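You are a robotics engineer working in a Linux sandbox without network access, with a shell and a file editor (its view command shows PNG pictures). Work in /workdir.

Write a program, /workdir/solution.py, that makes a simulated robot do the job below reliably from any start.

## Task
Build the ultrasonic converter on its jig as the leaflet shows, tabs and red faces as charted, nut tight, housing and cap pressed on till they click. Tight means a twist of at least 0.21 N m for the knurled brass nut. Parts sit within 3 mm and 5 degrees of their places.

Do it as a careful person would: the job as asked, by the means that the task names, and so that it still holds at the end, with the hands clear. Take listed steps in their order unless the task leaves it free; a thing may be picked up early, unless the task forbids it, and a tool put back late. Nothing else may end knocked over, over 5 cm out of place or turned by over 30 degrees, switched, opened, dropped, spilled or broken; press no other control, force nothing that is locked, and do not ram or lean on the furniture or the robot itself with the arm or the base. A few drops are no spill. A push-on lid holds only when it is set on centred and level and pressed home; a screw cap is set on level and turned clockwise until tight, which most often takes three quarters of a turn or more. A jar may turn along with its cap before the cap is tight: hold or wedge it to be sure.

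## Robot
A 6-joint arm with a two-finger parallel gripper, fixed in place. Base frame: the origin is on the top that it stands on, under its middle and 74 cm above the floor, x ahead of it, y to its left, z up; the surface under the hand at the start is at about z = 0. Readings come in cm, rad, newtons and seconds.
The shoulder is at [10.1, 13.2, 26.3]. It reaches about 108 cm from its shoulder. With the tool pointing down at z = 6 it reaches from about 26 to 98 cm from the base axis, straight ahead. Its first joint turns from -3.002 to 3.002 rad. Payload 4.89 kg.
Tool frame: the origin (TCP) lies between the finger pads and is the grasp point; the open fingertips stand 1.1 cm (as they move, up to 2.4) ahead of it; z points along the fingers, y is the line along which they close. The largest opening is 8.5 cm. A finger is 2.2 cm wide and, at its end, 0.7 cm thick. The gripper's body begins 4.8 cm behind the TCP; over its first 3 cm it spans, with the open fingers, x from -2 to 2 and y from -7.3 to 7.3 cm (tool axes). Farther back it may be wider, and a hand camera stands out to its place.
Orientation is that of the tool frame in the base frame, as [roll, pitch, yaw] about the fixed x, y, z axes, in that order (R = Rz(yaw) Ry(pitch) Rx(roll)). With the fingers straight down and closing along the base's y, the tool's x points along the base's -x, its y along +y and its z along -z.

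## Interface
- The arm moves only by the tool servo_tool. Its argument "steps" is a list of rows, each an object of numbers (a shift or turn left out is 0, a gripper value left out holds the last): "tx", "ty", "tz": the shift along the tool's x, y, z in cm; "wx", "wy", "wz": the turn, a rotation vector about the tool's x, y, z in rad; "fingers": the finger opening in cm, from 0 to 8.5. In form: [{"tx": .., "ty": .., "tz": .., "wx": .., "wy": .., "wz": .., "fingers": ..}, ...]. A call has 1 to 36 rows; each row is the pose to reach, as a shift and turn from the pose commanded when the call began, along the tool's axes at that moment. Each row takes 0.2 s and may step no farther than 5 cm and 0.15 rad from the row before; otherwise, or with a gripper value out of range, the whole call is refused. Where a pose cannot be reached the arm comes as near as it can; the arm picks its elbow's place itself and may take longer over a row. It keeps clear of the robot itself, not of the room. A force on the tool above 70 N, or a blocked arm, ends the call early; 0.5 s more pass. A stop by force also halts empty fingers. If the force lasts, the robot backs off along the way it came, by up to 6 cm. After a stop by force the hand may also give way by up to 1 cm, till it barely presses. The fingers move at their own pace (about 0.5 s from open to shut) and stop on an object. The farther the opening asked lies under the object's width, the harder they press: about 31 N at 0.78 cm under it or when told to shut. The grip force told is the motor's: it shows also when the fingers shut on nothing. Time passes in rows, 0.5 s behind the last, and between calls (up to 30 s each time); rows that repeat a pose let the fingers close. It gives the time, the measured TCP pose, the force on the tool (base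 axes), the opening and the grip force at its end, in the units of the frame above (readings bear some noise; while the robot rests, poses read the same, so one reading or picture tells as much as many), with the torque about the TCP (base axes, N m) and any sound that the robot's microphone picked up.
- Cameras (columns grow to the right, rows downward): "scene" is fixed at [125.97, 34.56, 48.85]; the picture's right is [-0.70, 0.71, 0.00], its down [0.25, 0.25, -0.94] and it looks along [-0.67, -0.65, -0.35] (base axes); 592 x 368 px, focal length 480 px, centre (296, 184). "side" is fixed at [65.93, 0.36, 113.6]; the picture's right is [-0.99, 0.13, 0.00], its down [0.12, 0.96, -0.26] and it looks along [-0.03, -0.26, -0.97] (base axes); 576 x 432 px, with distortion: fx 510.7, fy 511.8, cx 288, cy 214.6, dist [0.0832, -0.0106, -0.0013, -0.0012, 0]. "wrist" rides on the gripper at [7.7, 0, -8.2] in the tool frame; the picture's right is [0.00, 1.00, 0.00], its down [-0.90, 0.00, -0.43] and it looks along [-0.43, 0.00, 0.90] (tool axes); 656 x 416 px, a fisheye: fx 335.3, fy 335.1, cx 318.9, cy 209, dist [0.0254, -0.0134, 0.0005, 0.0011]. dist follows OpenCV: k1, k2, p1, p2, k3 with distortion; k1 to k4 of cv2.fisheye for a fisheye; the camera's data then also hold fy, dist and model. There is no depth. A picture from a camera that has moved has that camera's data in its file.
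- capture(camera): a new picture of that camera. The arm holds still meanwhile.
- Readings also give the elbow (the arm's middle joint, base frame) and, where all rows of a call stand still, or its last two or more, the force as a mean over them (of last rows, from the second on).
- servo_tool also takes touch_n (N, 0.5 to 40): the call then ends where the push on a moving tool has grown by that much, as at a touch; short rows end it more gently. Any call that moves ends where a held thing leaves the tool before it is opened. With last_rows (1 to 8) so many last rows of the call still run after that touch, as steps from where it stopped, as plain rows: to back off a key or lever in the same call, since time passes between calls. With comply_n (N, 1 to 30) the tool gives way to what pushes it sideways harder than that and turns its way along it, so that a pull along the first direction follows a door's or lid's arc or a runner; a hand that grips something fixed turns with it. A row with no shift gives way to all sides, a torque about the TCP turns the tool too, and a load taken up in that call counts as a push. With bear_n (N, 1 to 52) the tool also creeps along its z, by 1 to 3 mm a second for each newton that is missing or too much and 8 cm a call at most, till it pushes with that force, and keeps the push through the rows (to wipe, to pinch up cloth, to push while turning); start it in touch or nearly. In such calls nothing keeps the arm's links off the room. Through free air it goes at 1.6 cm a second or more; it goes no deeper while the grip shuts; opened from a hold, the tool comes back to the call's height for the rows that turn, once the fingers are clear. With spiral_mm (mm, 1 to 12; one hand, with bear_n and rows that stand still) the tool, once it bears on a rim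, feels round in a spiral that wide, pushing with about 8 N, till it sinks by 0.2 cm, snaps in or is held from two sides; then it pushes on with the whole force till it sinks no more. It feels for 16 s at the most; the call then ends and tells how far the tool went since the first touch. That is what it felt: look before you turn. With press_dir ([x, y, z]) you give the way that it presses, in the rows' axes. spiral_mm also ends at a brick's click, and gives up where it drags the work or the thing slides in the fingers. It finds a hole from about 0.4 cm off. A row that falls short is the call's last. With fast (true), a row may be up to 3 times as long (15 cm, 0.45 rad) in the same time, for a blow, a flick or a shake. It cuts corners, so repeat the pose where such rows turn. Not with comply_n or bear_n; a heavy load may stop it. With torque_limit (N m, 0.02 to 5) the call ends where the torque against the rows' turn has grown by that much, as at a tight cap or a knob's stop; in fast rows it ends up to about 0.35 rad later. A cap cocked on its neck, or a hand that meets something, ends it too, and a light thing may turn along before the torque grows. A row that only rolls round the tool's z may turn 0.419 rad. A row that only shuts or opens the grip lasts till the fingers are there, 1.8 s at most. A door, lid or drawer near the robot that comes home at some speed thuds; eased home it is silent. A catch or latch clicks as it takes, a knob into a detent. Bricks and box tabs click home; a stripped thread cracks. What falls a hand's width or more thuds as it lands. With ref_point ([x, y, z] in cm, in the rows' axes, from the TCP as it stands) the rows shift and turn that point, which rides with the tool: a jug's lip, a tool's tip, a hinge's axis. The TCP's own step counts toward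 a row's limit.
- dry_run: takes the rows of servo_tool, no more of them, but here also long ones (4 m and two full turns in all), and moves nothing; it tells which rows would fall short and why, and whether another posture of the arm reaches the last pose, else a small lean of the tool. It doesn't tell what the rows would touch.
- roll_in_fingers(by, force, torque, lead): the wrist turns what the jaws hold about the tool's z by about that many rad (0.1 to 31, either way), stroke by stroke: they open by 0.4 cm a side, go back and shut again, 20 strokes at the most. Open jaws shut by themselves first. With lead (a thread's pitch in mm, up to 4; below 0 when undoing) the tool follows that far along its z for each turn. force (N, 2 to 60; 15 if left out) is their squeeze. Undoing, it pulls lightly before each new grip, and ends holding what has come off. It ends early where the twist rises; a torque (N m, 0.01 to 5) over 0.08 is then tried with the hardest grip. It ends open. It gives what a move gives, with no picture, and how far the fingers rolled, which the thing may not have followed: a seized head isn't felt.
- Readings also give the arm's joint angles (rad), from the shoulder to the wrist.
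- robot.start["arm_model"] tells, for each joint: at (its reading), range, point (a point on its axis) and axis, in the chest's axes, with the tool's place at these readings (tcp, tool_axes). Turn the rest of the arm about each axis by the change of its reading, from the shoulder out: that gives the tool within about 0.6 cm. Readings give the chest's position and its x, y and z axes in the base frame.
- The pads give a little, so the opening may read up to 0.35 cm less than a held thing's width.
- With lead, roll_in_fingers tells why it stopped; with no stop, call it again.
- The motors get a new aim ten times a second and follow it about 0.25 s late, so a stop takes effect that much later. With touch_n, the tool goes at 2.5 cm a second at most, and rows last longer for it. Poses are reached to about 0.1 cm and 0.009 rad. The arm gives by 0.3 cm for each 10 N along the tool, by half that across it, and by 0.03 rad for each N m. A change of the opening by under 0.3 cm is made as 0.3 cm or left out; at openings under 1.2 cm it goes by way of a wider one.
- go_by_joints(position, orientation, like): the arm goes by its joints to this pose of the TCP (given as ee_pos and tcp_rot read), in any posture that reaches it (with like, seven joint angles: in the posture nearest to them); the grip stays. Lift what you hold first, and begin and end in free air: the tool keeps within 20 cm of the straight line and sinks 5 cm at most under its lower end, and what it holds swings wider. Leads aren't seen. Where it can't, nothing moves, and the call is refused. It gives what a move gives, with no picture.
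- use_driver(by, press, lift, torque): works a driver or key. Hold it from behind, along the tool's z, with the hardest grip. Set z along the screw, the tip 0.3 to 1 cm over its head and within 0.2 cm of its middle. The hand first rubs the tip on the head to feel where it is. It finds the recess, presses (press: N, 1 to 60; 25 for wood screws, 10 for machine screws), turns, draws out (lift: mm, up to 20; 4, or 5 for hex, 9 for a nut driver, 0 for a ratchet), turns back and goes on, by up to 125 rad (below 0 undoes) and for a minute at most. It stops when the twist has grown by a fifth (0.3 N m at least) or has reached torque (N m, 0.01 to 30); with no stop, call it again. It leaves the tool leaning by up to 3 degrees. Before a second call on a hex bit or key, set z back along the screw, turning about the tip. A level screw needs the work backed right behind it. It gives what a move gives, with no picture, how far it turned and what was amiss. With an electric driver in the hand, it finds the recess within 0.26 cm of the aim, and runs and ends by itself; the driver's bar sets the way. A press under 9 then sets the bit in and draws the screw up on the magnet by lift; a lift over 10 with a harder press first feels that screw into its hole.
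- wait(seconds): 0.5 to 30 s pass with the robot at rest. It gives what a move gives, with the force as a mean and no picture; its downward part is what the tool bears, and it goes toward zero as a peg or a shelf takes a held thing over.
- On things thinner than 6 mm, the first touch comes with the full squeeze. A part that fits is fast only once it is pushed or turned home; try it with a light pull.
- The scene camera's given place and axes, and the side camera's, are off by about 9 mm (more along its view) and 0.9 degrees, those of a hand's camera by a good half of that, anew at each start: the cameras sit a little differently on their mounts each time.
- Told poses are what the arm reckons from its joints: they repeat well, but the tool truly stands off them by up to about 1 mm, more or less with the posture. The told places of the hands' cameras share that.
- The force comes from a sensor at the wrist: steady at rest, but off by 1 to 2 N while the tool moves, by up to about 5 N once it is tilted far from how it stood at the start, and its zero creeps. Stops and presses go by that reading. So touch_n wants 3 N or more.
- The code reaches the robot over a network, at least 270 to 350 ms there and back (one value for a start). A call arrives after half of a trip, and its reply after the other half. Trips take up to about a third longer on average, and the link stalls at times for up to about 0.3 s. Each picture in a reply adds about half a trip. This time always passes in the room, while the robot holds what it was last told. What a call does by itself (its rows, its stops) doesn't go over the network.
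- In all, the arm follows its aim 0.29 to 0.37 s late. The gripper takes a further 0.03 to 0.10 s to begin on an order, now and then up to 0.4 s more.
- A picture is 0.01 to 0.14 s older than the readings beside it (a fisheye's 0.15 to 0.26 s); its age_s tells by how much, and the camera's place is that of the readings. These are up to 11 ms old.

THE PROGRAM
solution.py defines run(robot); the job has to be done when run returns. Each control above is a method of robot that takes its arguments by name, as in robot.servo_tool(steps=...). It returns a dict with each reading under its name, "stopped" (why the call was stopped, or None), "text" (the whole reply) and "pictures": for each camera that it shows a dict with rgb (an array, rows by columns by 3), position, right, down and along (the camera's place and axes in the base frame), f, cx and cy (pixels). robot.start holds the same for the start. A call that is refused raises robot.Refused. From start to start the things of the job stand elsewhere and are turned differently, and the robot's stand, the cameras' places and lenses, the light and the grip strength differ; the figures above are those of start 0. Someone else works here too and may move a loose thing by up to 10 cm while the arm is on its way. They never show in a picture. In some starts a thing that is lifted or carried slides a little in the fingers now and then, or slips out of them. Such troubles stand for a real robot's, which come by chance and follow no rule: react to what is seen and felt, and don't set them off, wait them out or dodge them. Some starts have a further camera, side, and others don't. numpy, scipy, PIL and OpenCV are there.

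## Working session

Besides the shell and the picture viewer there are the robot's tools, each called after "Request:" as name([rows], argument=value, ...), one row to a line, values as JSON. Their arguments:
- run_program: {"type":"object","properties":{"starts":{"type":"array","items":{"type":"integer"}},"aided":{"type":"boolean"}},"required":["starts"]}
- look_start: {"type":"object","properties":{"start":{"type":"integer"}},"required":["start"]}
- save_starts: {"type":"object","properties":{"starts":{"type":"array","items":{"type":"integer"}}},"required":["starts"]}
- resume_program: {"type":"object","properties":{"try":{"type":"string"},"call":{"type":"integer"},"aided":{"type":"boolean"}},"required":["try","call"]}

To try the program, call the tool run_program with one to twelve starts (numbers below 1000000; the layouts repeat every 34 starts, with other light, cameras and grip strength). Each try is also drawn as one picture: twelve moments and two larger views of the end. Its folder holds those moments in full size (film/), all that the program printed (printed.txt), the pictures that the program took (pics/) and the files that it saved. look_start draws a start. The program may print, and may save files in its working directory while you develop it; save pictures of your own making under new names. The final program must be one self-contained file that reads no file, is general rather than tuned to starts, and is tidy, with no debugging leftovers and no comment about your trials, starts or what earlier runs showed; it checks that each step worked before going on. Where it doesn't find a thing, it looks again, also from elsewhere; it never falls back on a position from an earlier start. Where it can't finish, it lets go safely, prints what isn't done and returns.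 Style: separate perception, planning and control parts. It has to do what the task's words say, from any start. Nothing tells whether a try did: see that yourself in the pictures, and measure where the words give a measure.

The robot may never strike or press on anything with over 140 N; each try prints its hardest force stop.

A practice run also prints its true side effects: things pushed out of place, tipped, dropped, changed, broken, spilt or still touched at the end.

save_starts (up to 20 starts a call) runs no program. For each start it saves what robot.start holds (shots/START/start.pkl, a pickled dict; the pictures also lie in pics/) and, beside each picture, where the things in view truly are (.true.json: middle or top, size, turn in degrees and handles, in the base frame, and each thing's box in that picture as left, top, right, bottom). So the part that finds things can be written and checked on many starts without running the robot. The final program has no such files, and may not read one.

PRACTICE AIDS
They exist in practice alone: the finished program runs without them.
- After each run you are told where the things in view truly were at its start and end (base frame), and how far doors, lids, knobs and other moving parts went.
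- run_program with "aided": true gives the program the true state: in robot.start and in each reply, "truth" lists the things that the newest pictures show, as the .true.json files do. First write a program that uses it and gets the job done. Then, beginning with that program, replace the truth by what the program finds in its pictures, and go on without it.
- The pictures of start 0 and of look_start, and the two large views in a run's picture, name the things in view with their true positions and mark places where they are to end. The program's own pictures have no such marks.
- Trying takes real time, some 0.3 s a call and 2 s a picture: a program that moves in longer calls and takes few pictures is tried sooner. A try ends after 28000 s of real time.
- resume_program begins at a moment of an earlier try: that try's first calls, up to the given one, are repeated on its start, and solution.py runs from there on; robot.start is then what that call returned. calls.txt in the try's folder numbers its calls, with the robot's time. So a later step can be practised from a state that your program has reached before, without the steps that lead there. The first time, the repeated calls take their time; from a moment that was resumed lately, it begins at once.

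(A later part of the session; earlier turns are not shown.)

```bash
cd /workdir; ls dev dev/src; wc -l dev/src/*.py; cat dev/build.sh; cat dev/src/a_head.py dev/src/b_sizes.py
```

```text
dev:
base.py
build.sh
c0.py
c1.py
c10.py
c11.py
c12.py
c13.py
c14.py
c2.py
c3.py
c4.py
c5.py
c6.py
c7.py
c8.py
c9.py
cache
cam0.py
dev_wrap.py
exp1.py
exp1a.py
exp1b.py
exp1c.py
exp2.py
exp3.py
fit0.py
jig0.pkl
jig1.pkl
jigs.pkl
lib.py
m1.py
m2.py
m3.py
m4.py
m5.py
m6.py
mont.py
o1
o2
part0.py
pr.sh
sol.py
src
t1.py
t2.py
t3.py
t4.py
tags.py
truth0.py

dev/src:
a_head.py
b_sizes.py
c_view.py
d_edges.py
e_jig.py
f_parts.py
g_bench.py
m_arm.py
n_grasp.py
p_control.py
r_look.py
s_job.py
  101 dev/src/a_head.py
  237 dev/src/b_sizes.py
  168 dev/src/c_view.py
  122 dev/src/d_edges.py
  100 dev/src/e_jig.py
  282 dev/src/f_parts.py
   84 dev/src/g_bench.py
  167 dev/src/m_arm.py
  247 dev/src/n_grasp.py
   86 dev/src/p_control.py
  140 dev/src/r_look.py
  200 dev/src/s_job.py
 1934 total
#!/bin/bash
cd /workdir/dev; cat src/*.py > sol.py
"""Build the ultrasonic converter on its jig.

The file has five parts: the sizes of the things, perception (pictures to
places), planning (places to arm poses and paths), control (poses to robot
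calls), and the job, which goes through the leaflet's steps and checks each.

Lengths are in cm, angles in rad, forces in N.  The jig's frame has its origin
on the bench under the bolt, x towards LIVE (right) and y towards the leaflet.
"""
from dataclasses import dataclass, field, replace
from functools import cached_property, lru_cache, partial
from itertools import islice

import cv2
import numpy as np
from scipy.optimize import least_squares
from scipy.spatial.transform import Rotation

UP = np.array([0.0, 0.0, 1.0])


class Trouble(Exception):
    """A step did not work out."""


class Dropped(Trouble):
    """The held part has left the fingers."""


def unit(v):
    v = np.asarray(v, float)
    return v / (np.linalg.norm(v, axis=-1, keepdims=True) + 1e-12)


def turn(rotvec):
    return Rotation.from_rotvec(rotvec).as_matrix()


def heading(angle):
    """Level unit vector(s) at this angle from the x axis."""
    return np.stack([np.cos(angle), np.sin(angle), np.zeros_like(angle, float)], -1)


def bearing(v):
    return np.arctan2(v[1], v[0])


def wrap(angle):
    return (angle + np.pi) % (2 * np.pi) - np.pi


def level_gap(a, b):
    return float(np.hypot(a[0] - b[0], a[1] - b[1]))


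def largest(v):
    """The largest of each three."""
    return np.maximum(np.maximum(v[..., 0], v[..., 1]), v[..., 2])


def grid(xs, ys, zs):
    return np.stack(np.meshgrid(xs, ys, zs), -1).reshape(-1, 3).astype(float)


@dataclass
class Pose:
    """A frame: its origin and its axes (as columns) in the frame that holds it."""
    p: np.ndarray
    R: np.ndarray = field(default_factory=lambda: np.eye(3))

    @staticmethod
    def level(p, yaw=0.0):
        return Pose(np.array(p, float), turn(yaw * UP))

    @property
    def yaw(self):
        return bearing(self.R[:, 0])

    @property
    def axis(self):
        return self.R[:, 2]

    def out(self, points):
        return self.p + np.asarray(points, float) @ self.R.T

    def into(self, points):
        return (np.asarray(points, float) - self.p) @ self.R

    def __matmul__(self, other):
        return Pose(self.out(other.p), self.R @ other.R)

    def inverse(self):
        return Pose(-self.p @ self.R, self.R.T)

    def shifted(self, by):
        return Pose(self.p + by, self.R)

    def angle_to(self, other):
        return float(Rotation.from_matrix(self.R.T @ other.R).magnitude())


# ----------------------------------------------------------------------------
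# The things
# ----------------------------------------------------------------------------

# The jig: plate, labels and block as half sizes and height; the round steps of
# the front mass as radius and height.
PLATE = (7.9, 5.4, 1.2)
LABEL = (3.6, 7.6, 1.3)
BLOCK = (3.25, 3.25, 4.17)
STEPS = ((3.0, 4.8), (2.55, 5.2), (1.89, 6.0))
SEAT = STEPS[-1][1]
BOLT_RADIUS, BOLT_TIP_RADIUS, BOLT_TOP = 0.485, 0.39, 13.01

BOARD = (9.2, 6.2, 1.05)    # half length, half width, height
PEG_LEVEL = 2.0             # the parts on a board rest this high
TAB = (2.4, 0.5, 1.2)       # an electrode's tab: reach, half width, height
CONNECTOR = (0.55, 1.3)     # on the housing: radius, length
RING_FACE = (0.88, 1.79)    # the painted band on a ring
CARD = (21.0, 26.5, 0.47)   # leaflet and chart: half width, height, lean


@dataclass(frozen=True)
class Kind:
    """A round part.  `grip` is the height of the fingertips over its foot when it is held."""
    name: str
    radius: float
    bore: float
    height: float
    grip: float
    two_way: bool = False
    closed: bool = False


SLEEVE = Kind("sleeve", 0.7, 0.52, 2.9, 1.6, two_way=True)
ELECTRODE = Kind("electrode", 1.9, 0.75, 0.1, -0.3)
RING = Kind("piezo ring", 1.9, 0.75, 0.65, 0.05)
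MASS = Kind("back mass", 1.9, 0.57, 2.2, 0.5, two_way=True)
WASHER = Kind("washer", 1.2, 0.55, 0.25, -0.25, two_way=True)
NUT = Kind("nut", 1.39, 0.54, 1.2, 0.25, two_way=True)
HOUSING = Kind("housing", 2.85, 2.6, 9.0, 5.4, closed=True)
CAP = Kind("cap", 0.88, 0.6, 1.55, 0.4, closed=True)
ON_PEGS = (SLEEVE, ELECTRODE, RING, WASHER)
FLIPPED = np.diag([1.0, -1.0, -1.0])


@dataclass(frozen=True)
class Step:
    """A step of the leaflet: the height of the part's foot, and how the chart has it turned."""
    name: str
    kind: Kind
    foot: float
    face: int = 1
    tab: float = None

    @property
    def seat(self):
        """The part's place in the jig's frame."""
        pose = Pose.level([0, 0, self.foot + self.kind.height / 2], self.tab or 0.0)
        return pose if self.face > 0 else Pose(pose.p, FLIPPED)


LEFT, RIGHT, RED_UP, RED_DOWN = np.pi, 0.0, 1, -1
LEAFLET = (Step("sleeve", SLEEVE, SEAT),
           Step("electrode 1", ELECTRODE, SEAT, tab=LEFT), Step("ring 1", RING, 6.1, RED_UP),
           Step("electrode 2", ELECTRODE, 6.75, tab=RIGHT), Step("ring 2", RING, 6.85, RED_DOWN),
           Step("electrode 3", ELECTRODE, 7.5, tab=LEFT), Step("ring 3", RING, 7.6, RED_UP),
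           Step("electrode 4", ELECTRODE, 8.25, tab=RIGHT), Step("ring 4", RING, 8.35, RED_DOWN),
           Step("back mass", MASS, 9.0), Step("washer", WASHER, 11.2), Step("nut", NUT, 11.4),
           Step("housing", HOUSING, STEPS[0][1]), Step("cap", CAP, 14.0))


@dataclass
class Box:
    pose: Pose
    half: np.ndarray

    @staticmethod
    def between(frame, low, high):
        low, high = np.array(low, float), np.array(high, float)
        return Box(frame @ Pose((low + high) / 2), (high - low) / 2)

    def distance(self, points):
        return _outside(np.abs(self.pose.into(points)) - self.half)

    def hides(self, eye, points, margin=0.0):
        return crosses_box(self.pose.into(eye), self.pose.into(points), -self.half - margin, self.half + margin)


@dataclass
class Cylinder:
    pose: Pose
    radius: float
    half: float

    @staticmethod
    def between(frame, radius, low, high):
        return Cylinder(frame @ Pose((low + high) / 2 * UP), radius, (high - low) / 2)

    def distance(self, points):
        local = self.pose.into(points)
        return _outside(np.stack([np.hypot(local[..., 0], local[..., 1]) - self.radius,
                                  np.abs(local[..., 2]) - self.half], -1))

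    def hides(self, eye, points, margin=0.0):
        start = self.pose.into(eye)
        step = self.pose.into(points) - start
        a = (step[..., :2] ** 2).sum(-1) + 1e-12
        b = step[..., :2] @ start[:2] / a
        root = np.sqrt(np.maximum(b * b - (start[:2] @ start[:2] - (self.radius + margin) ** 2) / a, 0))
        rate = np.where(np.abs(step[..., 2]) < 1e-9, 1e-9, step[..., 2])
        middle, half = -start[2] / rate, (self.half + margin) / np.abs(rate)
        enter, leave = np.maximum(-b - root, middle - half), np.minimum(-b + root, middle + half)
        return (enter < leave) & (enter < 1) & (leave > 0)


def crosses_box(start, ends, low, high):
    """Whether the lines from one point to many others pass through a box."""
    step = ends - start
    step = np.where(np.abs(step) < 1e-9, 1e-9, step)
    a, b = (low - start) / step, (high - start) / step
    enter, leave = largest(np.minimum(a, b)), -largest(-np.maximum(a, b))
    return (enter < leave) & (enter < 1) & (leave > 0)


def in_sight(eye, points, solids, margin=0.0):
    """Which points no solid hides from the eye."""
    seen = np.ones(np.shape(points)[:-1], bool)
    for solid in solids:
        seen &= ~solid.hides(eye, points, margin)
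    return seen


def _outside(excess):
    return np.linalg.norm(np.maximum(excess, 0), axis=-1) + np.minimum(excess.max(-1), 0)


@dataclass(eq=False)
class Thing:
    """A part and where it is.  Its frame lies in the middle of its round body; z points to a
    ring's red face, the housing's connector or the cap's top; x points to an electrode's tab."""
    kind: Kind
    pose: Pose

    @property
    def lying(self):
        return bool(abs(self.pose.axis[2]) < 0.5)

    @property
    def foot(self):
        """The height of its lowest point."""
        rise = abs(self.pose.axis[2])
        return self.pose.p[2] - rise * self.kind.height / 2 - np.sqrt(max(1 - rise ** 2, 0)) * self.kind.radius

    @property
    def lean(self):
        return float(np.arccos(min(abs(self.pose.axis[2]), 1)))

    def at(self, pose):
        return Thing(self.kind, pose)

    def solids(self):
        half = self.kind.height / 2
        solids = [Cylinder(self.pose, self.kind.radius, half)]
        if self.kind is ELECTRODE:
            solids.append(Box.between(self.pose, (TAB[0] - 0.5, -TAB[1], 0), (TAB[0], TAB[1], TAB[2])))
        if self.kind is HOUSING:
            solids.append(Cylinder.between(self.pose, CONNECTOR[0], half, half + CONNECTOR[1]))
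        return solids


# The stand of the robot: its plate, its foot and its post.
STAND = [Box.between(Pose(np.zeros(3)), (-12, -22, 7), (15.5, 13, 10)),
         Cylinder.between(Pose(np.zeros(3)), 10, 0, 7),
         Cylinder.between(Pose(np.array([-8, -17.5, 0])), 3.5, 10, 120)]


def jig_solids(jig):
    solids = [Box.between(jig, (-x, -y, 0), (x, y, z)) for x, y, z in (PLATE, BLOCK)]
    return solids + [Cylinder.between(jig, r, 0, z) for r, z in STEPS + ((BOLT_RADIUS, BOLT_TOP),)]


@dataclass
class Bench:
    """What is known to stand on the bench."""
    jig: Pose = None
    boards: list = field(default_factory=list)
    pegs: list = field(default_factory=list)
    cards: list = field(default_factory=list)
    loose: list = field(default_factory=list)
    built: list = field(default_factory=list)

    def levels(self, point):
        """The heights at which a part may rest at this spot."""
        for board in self.boards:
            if (np.abs(board.into(point))[:2] < BOARD[:2]).all():
                return [BOARD[2], PEG_LEVEL]
        return [PLATE[2]] if (np.abs(self.jig.into(point))[:2] < PLATE[:2]).all() else [0.0]

    def is_taken(self, thing):
        """Whether a known part or, for the washer, its likeness in a bare peg is at this thing's place."""
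        pegs = [peg.pose.p + peg.half * UP for peg in self.pegs if thing.kind is WASHER and peg.radius > 1]
        return (any(np.linalg.norm(t.pose.p - thing.pose.p) < 0.6 * t.kind.radius for t in self.loose)
                or any(np.linalg.norm(top - thing.pose.p) < 0.4 for top in pegs))

    def fixtures(self):
        """The solids that may hide a loose part."""
        return replace(self, loose=[], pegs=[], boards=[]).solids() + STAND

    def solids(self):
        x, y, z = BOARD
        width, height, lean = CARD
        solids = [] if self.jig is None else jig_solids(self.jig)
        solids += [Box.between(board, (-x, -y, 0), (x, y, z)) for board in self.boards] + self.pegs
        for card in self.cards:
            face = card @ Pose(np.zeros(3), turn([-lean, 0, 0]))
            solids.append(Box.between(face, (-width, 0, 0), (width, 20, height / np.cos(lean))))
        return solids + [solid for thing in self.loose + self.built for solid in thing.solids()]


def fingertip(opening):
    """How far the fingertips stand ahead of the TCP."""
    return float(np.interp(opening, [0, 1.35, 2.55, 3.8, 5.1, 6.0, 7.3, 8.5],
                           [2.40, 2.43, 2.38, 2.27, 2.07, 1.90, 1.55, 1.10]))


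def finger_boxes(opening):
    """Pads, finger backs, links and body of the gripper, as boxes in the tool frame."""
    tip, half = fingertip(opening), opening / 2
    right = [((-1.1, half, tip - 3.8), (1.1, half + 0.7, tip)),
             ((-0.8, half + 0.6, tip - 3.8), (0.8, half + 1.5, tip - 0.6)),
             ((-1.4, half, tip - 5.6), (1.4, half + 3.0, tip - 3.8)),
             ((-2.0, 0.0, -9.0), (2.0, max(6.4, half + 3.1), -4.8))]
    boxes = [(np.array(low), np.array(high)) for low, high in right]
    flip = np.array([1, -1, 1])
    return boxes + [(np.minimum(a * flip, b * flip), np.maximum(a * flip, b * flip)) for a, b in boxes]
```

```bash
cd /workdir; cat dev/src/m_arm.py dev/src/n_grasp.py
```

```text
# ----------------------------------------------------------------------------
# Planning: the arm and the room it needs
# ----------------------------------------------------------------------------

SHOULDER = np.array([6.0, 0.0, 26.3])
UPPER_ARM, FOREARM, SIDESTEP, WRIST, HAND = 42.5, 39.2, 13.4, 10.0, 24.2
JOINT_LOW = np.array([-2.85, -1.5, 0.3, -1.05, 0.5, -2.9])
JOINT_HIGH = np.array([2.85, 1.85, 2.7, 4.65, 2.64, 2.9])


def joints_for(tool):
    """The six joint angles for a tool pose (elbow up), or None if it is out of reach."""
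    wrist = tool.p - HAND * tool.axis - SHOULDER
    reach = np.hypot(wrist[0], wrist[1])
    if reach < SIDESTEP + 1:
        return None
    base = wrap(bearing(wrist) - np.arcsin(SIDESTEP / reach))
    ahead, left = heading(base), heading(base + np.pi / 2)
    link = unit(np.cross(tool.axis, left))
    end = wrist - SIDESTEP * left - WRIST * link
    bend = (end @ end - UPPER_ARM ** 2 - FOREARM ** 2) / (2 * UPPER_ARM * FOREARM)
    if abs(bend) > 1:
        return None
    elbow = np.arccos(bend)
    lift = np.arctan2(end @ ahead, end[2]) - np.arctan2(FOREARM * np.sin(elbow), UPPER_ARM + FOREARM * bend)
    pitch = lift + elbow - np.arctan2(-link[2], link @ ahead)
    roll = np.arctan2(np.cross(-link, tool.R[:, 0]) @ tool.axis, -link @ tool.R[:, 0])
    joints = np.array([base, lift, elbow, pitch, np.arccos(tool.axis @ left), roll])
    return joints if (joints >= JOINT_LOW).all() and (joints <= JOINT_HIGH).all() else None


def arm_at(joints):
    """The tool pose and the places of the elbow and the three wrist joints."""
    base, lift, bend, pitch, swing, roll = joints
    ahead, left = heading(base), heading(base + np.pi / 2)

    def along(angle):
        return np.sin(angle) * ahead + np.cos(angle) * UP

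    elbow = SHOULDER + UPPER_ARM * along(lift)
    first = elbow + FOREARM * along(lift + bend)
    link = along(np.pi / 2 + lift + bend - pitch)
    second = first + SIDESTEP * left
    third = second + WRIST * link
    z = np.cos(swing) * left + np.sin(swing) * np.cross(left, link)
    x = -np.cos(roll) * link - np.sin(roll) * np.cross(z, link)
    return Pose(third + HAND * z, np.stack([x, np.cross(z, x), z], 1)), (elbow, first, second, third)


def _balls(start, end, radius, count):
    return np.c_[np.linspace(start, end, count), np.full(count, radius)]


def _skin(low, high, spacing):
    """Points all over a box's surface."""
    points = grid(*[np.linspace(a, b, int((b - a) / spacing) + 2) for a, b in zip(low, high)])
    return points[((points == low) | (points == high)).any(1)]


@lru_cache(maxsize=None)
def finger_points(opening):
    return np.vstack([_skin(low, high, 0.8 if high[2] > 0 else 1.5) for low, high in finger_boxes(opening)])


def thing_points(thing):
    """Points on the rims of a thing's round bodies."""
    around = heading(np.linspace(0, 2 * np.pi, 12, endpoint=False))
    return np.vstack([solid.pose.out(solid.radius * around + z * UP) for solid in thing.solids()
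                      if isinstance(solid, Cylinder) for z in (-solid.half, 0, solid.half)])


HAND_BALLS = np.vstack([_balls([0, 0, -11], [0, 0, -24], 4.2, 5),
                        [[8.2, 0, -9.3, 2.3], [5.3, 0, -10.5, 1.6], [-4.5, 0, -10.5, 2.3]]])


def _nearest(solids, points, radii=0.0):
    gaps = [(points[:, 2] - radii).min()] + [(solid.distance(points) - radii).min() for solid in solids]
    return float(min(gaps))


def _apart(balls, others):
    gaps = np.linalg.norm(balls[:, None, :3] - others[None, :, :3], axis=-1) - balls[:, 3:] - others[:, 3]
    return float(gaps.min())


def arm_room(joints, solids):
    """The least gap of arm, wrist and camera to the solids, the bench and the robot itself."""
    tool, (elbow, first, second, third) = arm_at(joints)
    left = heading(joints[0] + np.pi / 2)
    trunk = np.vstack([_balls(SHOULDER - 14 * UP, SHOULDER + 2 * UP, 7.0, 4),
                       _balls(SHOULDER, SHOULDER + 15 * left, 7.0, 4),
                       _balls(SHOULDER + 13.8 * left, elbow + 13.8 * left, 5.5, 10)])
    forearm = _balls(elbow, first, 4.8, 10)
    wrist = np.vstack([_balls(first, second, 5.0, 4), _balls(1.4 * second - 0.4 * third, third, 5.0, 4),
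                       [[*(third - 3 * tool.axis), 4.5]]])
    hand = np.c_[tool.out(HAND_BALLS[:, :3]), HAND_BALLS[:, 3]]
    fingers = _balls(tool.out([0, -4, -4]), tool.out([0, 4, -4]), 4.0, 3)
    upper = np.vstack([_balls(SHOULDER + 13.8 * left, elbow + 13.8 * left, 7.5, 12),
                       _balls(elbow, elbow + 13.8 * left, 6.0, 4)])
    body = np.vstack([upper, forearm, wrist, hand])
    return min(_nearest(solids + STAND, body[:, :3], body[:, 3]),
               _apart(np.vstack([forearm[-1:], wrist, hand, fingers]), trunk),
               _apart(np.vstack([hand[[0, 1, 5, 6, 7]], fingers]), np.vstack([forearm, wrist[:2]])))


def finger_room(tool, opening, solids):
    """The least gap of the fingers to the solids, the bench and the robot's stand."""
    near = [s for s in solids + STAND if s.distance(tool.p) < 16]
    return _nearest(near, tool.out(finger_points(round(opening, 1))))


def has_room(tool, opening, solids, gap, arm_gap=1.0):
    joints = joints_for(tool)
    return (joints is not None and finger_room(tool, opening, solids) >= gap
            and arm_room(joints, solids) >= arm_gap)


def line(start, end, step=4.0, swing=0.12):
    """Poses along the straight way from one pose to another, without the first."""
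    rotation = Rotation.from_matrix(start.R.T @ end.R).as_rotvec()
    count = int(max(np.linalg.norm(end.p - start.p) / step, np.linalg.norm(rotation) / swing)) + 1
    return [Pose(start.p + f * (end.p - start.p), start.R @ turn(f * rotation))
            for f in np.arange(1, count + 1) / count]


def _sweep(start, end):
    """Joint angles from one posture to another, in steps that fit a row."""
    poses = [arm_at(joints)[0] for joints in np.linspace(start, end, 7)]
    pace = max(max(np.linalg.norm(a.p - b.p) / 4.5, a.angle_to(b) / 0.135) for a, b in zip(poses, poses[1:]))
    return list(np.linspace(start, end, int(6 * pace) + 2)[1:])


def _lookouts(joints):
    """Postures above a given one, from which the way across the bench is likelier to be free."""
    tool = arm_at(joints)[0]
    lifted = [joints_for(tool.shifted(rise * UP)) for rise in (6, 14)]
    hub = np.array([joints[0], 0.05, 1.85, 1.9, np.pi / 2, joints[5]])
    return [[]] + [[q] for q in lifted if q is not None] + [[hub]] + [[q, hub] for q in lifted if q is not None]


def plan_path(joints, goal, opening, solids, load=None):
    """Tool poses from a posture to a goal that keep clear of all; `load` is a held thing in the tool frame."""
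    end = joints_for(goal)
    if end is None:
        return None
    carried = None if load is None else thing_points(load)

    def room(q):
        tool = arm_at(q)[0]
        gaps = [finger_room(tool, opening, solids), arm_room(q, solids)]
        return min(gaps + ([] if load is None else [_nearest(solids + STAND, tool.out(carried))]))

    ends = [(arm_at(q)[0].p, room(q)) for q in (joints, end)]

    def enough(q):
        place = arm_at(q)[0].p
        return room(q) >= min([2.5] + [gap - 0.3 + 0.1 * np.linalg.norm(place - p) for p, gap in ends])

    routes = [[joints, *rise, *fall[::-1], end] for rise in _lookouts(joints) for fall in _lookouts(end)]
    for route in sorted(routes, key=lambda r: np.abs(np.diff(r, axis=0))[:, :5].sum() + 0.1 * len(r)):
        legs = [_sweep(a, b) for a, b in zip(route, route[1:])]
        halves = [q for a, leg in zip(route, legs) for q in np.linspace(a, leg[-1], 2 * len(leg) + 1)[1:]]
        if all(enough(q) for q in halves):
            return [arm_at(q)[0] for leg in legs for q in leg]
    return None


# ----------------------------------------------------------------------------
# Planning: how to take a thing and where to set it
# ----------------------------------------------------------------------------

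STANDOFF = 7.0      # the fingers come and go from this far back
CAMERA = np.array([7.7, 0.0, -8.2])
TILTS = np.radians([0, 10, -10, 20, -20, 30, -30, 40, -40, 50, -50, 60, -60, 70, -70])
TOPPLE = np.radians(68)     # a disc that is let go at this lean falls on its face


def pointing_down(facing, tilt=0.0):
    """Tool axes with the camera towards `facing`, and the fingers swung that way by `tilt`."""
    return turn(facing * UP) @ FLIPPED @ turn([0, tilt, 0])


def backed(tool, by):
    return tool.shifted(-by * tool.axis)


def holding(load, place):
    """The tool pose that brings a held thing to a place."""
    return place @ load.pose.inverse()


@dataclass
class Grasp:
    """A way to take a thing: the tool's pose, and the thing as it then lies in the tool frame."""
    tool: Pose
    load: Thing
    width: float
    gape: float

    @property
    def opening(self):
        return self.width + self.gape

    @property
    def way_out(self):
        lifted = self.tool.shifted(1.5 * UP)
        return [lifted, backed(lifted, STANDOFF - 1.5)]

    @property
    def slant(self):
        """The swing about the closing line from the tool's -z to the thing's z."""
        return float(np.arctan2(self.load.pose.axis[0], -self.load.pose.axis[2]))

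    def following(self, thing):
        return replace(self, tool=holding(self.load, thing.pose))


def _across_lying(thing, facing, tilt):
    """The pads go as low as the ground allows, and no nearer to the foot than standing it up will."""
    kind, axes = thing.kind, pointing_down(facing, tilt)
    top = -np.sign(axes[:, 2] @ thing.pose.axis) * thing.pose.axis if kind.two_way and tilt else thing.pose.axis
    corners = np.array([[x, 0, fingertip(2 * kind.radius)] for x in (-1.1, 1.1)]) @ axes.T
    along = (-0.2 if kind is HOUSING else 0.2 - kind.height / 2) - (corners @ top).min()
    height = max(0.15 - kind.radius, -1.9) - corners[:, 2].min()
    return Pose(thing.pose.p + along * top + height * UP, axes)


def _round_standing(thing, facing, tilt, others):
    kind = thing.kind
    frame = thing.pose.R if thing.pose.axis[2] > 0 else thing.pose.R @ FLIPPED
    axes, corner = frame @ pointing_down(facing, tilt), 0.8 * np.clip(tilt / 0.8, -1, 1)
    spot = thing.pose.p + (kind.grip - kind.height / 2) * frame[:, 2]
    tool = Pose(spot - axes @ [-corner, 0, fingertip(2 * kind.radius)], axes)
    low = [solid for solid in others if solid.pose.p[2] < BOARD[2] and not isinstance(solid, Cylinder)]
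    return tool.shifted(max(0.0, 0.1 - _nearest(low, tool.out(finger_points(round(2 * kind.radius, 1))))) * UP)


def _by_tab(thing, facing, tilt):
    """A flat electrode can't be pinched off the ground, but the edges of its tab can."""
    axes = thing.pose.R @ pointing_down(facing, tilt)
    spot = thing.pose.out([TAB[0] + 0.15, 0, 0.25 + 1.1 * abs(np.sin(tilt))])
    return Pose(spot - axes @ [0, 0, fingertip(2 * TAB[1])], axes)


def _pads_hold(load):
    """Whether enough of the thing's flank lies between the pads, and a tab is out of their way."""
    flank = load.pose.out(np.outer(np.linspace(-0.5, 0.5, 21), load.kind.height * UP))
    inside = (np.abs(flank[:, 0]) < 1.0) & (flank[:, 2] < fingertip(2 * load.kind.radius) - 0.05)
    if load.kind is ELECTRODE:
        return inside.all() and abs(load.pose.R[1, 0]) < 0.55
    return inside.mean() * load.kind.height >= min(0.25 * load.kind.height, 1.0)


def _raw_grasps(thing, tilt, gape, others):
    def grasp(tool, width):
        return Grasp(tool, thing.at(tool.inverse() @ thing.pose), width, gape)

    if thing.lying:
        tools = [_across_lying(thing, bearing(thing.pose.axis) + way, tilt) for way in (0, np.pi)]
    else:
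        tools = [_round_standing(thing, facing, tilt, others) for facing in np.radians(np.arange(0, 360, 15))]
    grasps = [grasp(tool, 2 * thing.kind.radius) for tool in tools]
    grasps = [g for g in grasps if _pads_hold(g.load)]
    if thing.kind is ELECTRODE and thing.pose.axis[2] > 0 and abs(tilt) < 0.6:
        grasps += [grasp(_by_tab(thing, facing, tilt), 2 * TAB[1]) for facing in (np.pi, 0)]
    return grasps


def find_grasps(bench, thing, wanted):
    """The wanted ways to take a thing, about the best first; they are worked out as they are asked for."""
    others = bench.solids()
    for gape in (1.5, 0.7):
        for lean in np.unique(np.abs(TILTS)):
            found = []
            for grasp in (g for tilt in TILTS[np.abs(TILTS) == lean] for g in _raw_grasps(thing, tilt, gape, others)):
                tool = grasp.tool
                stations = [tool, backed(tool, 3), backed(tool, STANDOFF), *grasp.way_out]
                if (wanted(grasp) and all(joints_for(pose) is not None for pose in stations)
                        and finger_room(tool, grasp.opening, thing.solids()) > 0.05
                        and all(has_room(pose, grasp.opening, others, 0.05) for pose in stations)):
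                    found.append(grasp)
            yield from sorted(found, key=lambda g: _awkwardness(g, others))


def _awkwardness(grasp, others):
    joints = joints_for(grasp.tool)
    fingers = grasp.tool.out(finger_points(round(grasp.opening, 1)))
    beside = min(solid.distance(fingers).min() for solid in others)
    cost = 3 * max(0, 1.0 - beside) + max(0, 4 - arm_room(joints, others)) + 0.1 * abs(joints[5])
    cost += 0.5 * (grasp.tool.R[2, 0] < -0.1) + 5 * abs(grasp.tool.R[2, 1])
    if grasp.load.kind is ELECTRODE:
        cost += 3 * abs(grasp.load.pose.R[1, 0]) + 10 * (grasp.width < 2 * ELECTRODE.radius)
    return cost


def hover_rise(step):
    """How far over its seat a part is clear of the bolt, or the cap of the connector."""
    top = STEPS[0][1] + HOUSING.height + CONNECTOR[1] if step.kind is CAP else BOLT_TOP
    return top + 1.0 - step.foot


def release_gap(grasp, place):
    """How far over its seat a thing is let go, so that the fingertips stay above what is there."""
    tips = holding(grasp.load, place).out(grid([-1.1, 1.1], [0], fingertip(grasp.width)))
    return max(0.0, place.p[2] - grasp.load.kind.height / 2 + 0.12 - tips[:, 2].min())


def plan_fitting(bench, grasp, step):
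    """A pose of the part on its seat, in the jig's frame, for which the hand has room all the way down."""
    solids, options = bench.solids(), []
    face = FLIPPED if step.kind.two_way and abs(grasp.slant) > np.pi / 2 else np.eye(3)
    for yaw in np.radians(np.arange(0, 360, 15)) if step.tab is None else [0]:
        seat = Pose(step.seat.p, turn(yaw * UP) @ step.seat.R @ face)
        tool = holding(grasp.load, bench.jig @ seat).shifted(release_gap(grasp, seat) * UP)
        if all(has_room(tool.shifted(f * hover_rise(step) * UP), grasp.opening, solids, 0.02) for f in (0, 0.5, 1.2)):
            joints, across = joints_for(tool), abs(tool.R[:, 1] @ bench.jig.R[:, 0])
            options.append((3 * across + 0.3 * abs(joints[5]) + abs(joints[4] - np.pi / 2), seat))
    return min(options, key=lambda o: o[0])[1] if options else None


def upright_tilt(grasp, step):
    """The tool's tilt when it holds the thing the right way up."""
    turns = [0, np.pi] if step.kind.two_way else [0 if step.face > 0 else np.pi]
    return min((wrap(grasp.slant + t) for t in turns), key=abs)


def fits_on(step, grasp):
    """Whether the grasp will do at the jig; what is screwed or pressed on is held from straight above."""
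    return abs(upright_tilt(grasp, step)) < (0.03 if step.kind in (NUT, HOUSING, CAP) else 0.55)


def righting_tilts(step, grasp):
    """The tool tilts at which the thing would be set down upright or, if upside down, half way there."""
    thing = grasp.load.at(grasp.tool @ grasp.load.pose)
    leans = np.zeros(1)
    if not (step.kind.two_way or thing.lying or thing.pose.axis[2] * step.face > 0):
        leans = np.array([1, -1]) * (np.pi / 2 if step.kind.closed else TOPPLE)
    return [tilt for tilt in wrap(upright_tilt(grasp, step) + leans) if -0.8 < tilt < 1.32]


def plan_parking(bench, grasp, tilts, step):
    """Where to set a held thing down, with the tool at one of these tilts, so that it is better to take."""
    solids = bench.solids()
    spots = bench.jig.out(grid(np.arange(-39, 40, 3), np.arange(-21, 7, 3), 0.0))
    gaps = np.min([solid.distance(spots + UP) for solid in solids + STAND], 0)
    strain = np.abs(np.linalg.norm(spots[:, :2] - SHOULDER[:2], axis=1) - 58) + 30 * ramp(spots[:, 0], 15, -5)
    costs = 0.1 * strain + 0.03 * np.linalg.norm(spots - bench.jig.p, axis=1) + np.maximum(0, 10 - gaps)
    for _ in range(10):
        spot = spots[costs.argmin()]
        costs = costs + 10 * (np.linalg.norm(spots - spot, axis=1) < 5)
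        options = []
        for tilt in tilts:
            for facing in np.radians(np.arange(0, 360, 20)):
                parked = grasp.load.at(Pose(spot, pointing_down(facing, tilt) @ grasp.load.pose.R))
                parked = parked.at(parked.pose.shifted(-parked.foot * UP))
                tool = holding(grasp.load, parked.pose)
                drop = max(0.0, 0.1 - finger_room(tool, grasp.width, []))
                stations = [pose.shifted(drop * UP) for pose in (tool, tool.shifted(3 * UP), backed(tool, STANDOFF))]
                if (drop < 0.6 and _nearest(solids, thing_points(parked) + UP) > 0.9
                        and all(has_room(pose, grasp.opening, solids, 0.05) for pose in stations)):
                    joints = joints_for(stations[0])
                    cost = abs(joints[4] - np.pi / 2) + 0.2 * abs(joints[5]) + max(0, 5 - arm_room(joints, solids))
                    options.append((cost, parked))
        for _, parked in sorted(options, key=lambda o: o[0]):
            wanted = partial(righting_tilts if parked.lying or parked.pose.axis[2] * step.face < 0 else fits_on, step)
            if 0.3 < parked.lean < 1.4 or next(find_grasps(bench, parked, wanted), None):
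                return parked.pose
            if not parked.lying:
                break
    return None


@dataclass
class Plan:
    """Take a thing, then either fit it on its seat or park it for a better grasp."""
    grasp: Grasp
    seat: Pose = None
    parking: Pose = None


def plan_handling(bench, thing, step):
    """Plans that bring a thing to its seat, or else stand it up, or else move it; about the best first."""
    rest = replace(bench, loose=[t for t in bench.loose if t is not thing])
    for grasp in find_grasps(rest, thing, partial(fits_on, step)):
        seat = plan_fitting(rest, grasp, step)
        if seat is not None:
            yield Plan(grasp, seat=seat)

    def level_tilts(grasp):
        quarters = round(np.arccos(np.clip(thing.pose.axis[2], -1, 1)) / (np.pi / 2))
        return [min((wrap(grasp.slant + way * quarters * np.pi / 2) for way in (1, -1)), key=abs)]

    for tilts in (lambda g: [t for t in righting_tilts(step, g) if t < 1.08], partial(righting_tilts, step), level_tilts):
        for grasp in islice(find_grasps(rest, thing, tilts), 6):
            parking = plan_parking(rest, grasp, tilts(grasp), step)
            if parking is not None:
                yield Plan(grasp, parking=parking)


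def find_viewpoints(bench, joints, target, distance, tilts, facings=None, opening=8.5, sight=0.26):
    """Tool poses from which the hand camera has a clear view of a point, the handiest first.

    The point is to show `sight` rad from the tool's z, towards the fingers."""
    solids, screens, found = bench.solids(), replace(bench, jig=None, built=[]).fixtures(), []
    for tilt in tilts:
        for facing in np.radians(np.arange(0, 360, 20)) if facings is None else facings:
            axes = pointing_down(facing, tilt)
            eye = target - distance * axes @ [-np.sin(sight), 0, np.cos(sight)]
            tool = Pose(eye - axes @ CAMERA, axes)
            if has_room(tool, opening, solids, 2.0, 2.0) and in_sight(eye, target + UP, screens, 0.5):
                found.append((2 * abs(tilt) + 0.4 * np.abs(joints_for(tool) - joints).sum(), tool))
    return [tool for _, tool in sorted(found, key=lambda f: f[0])]
```

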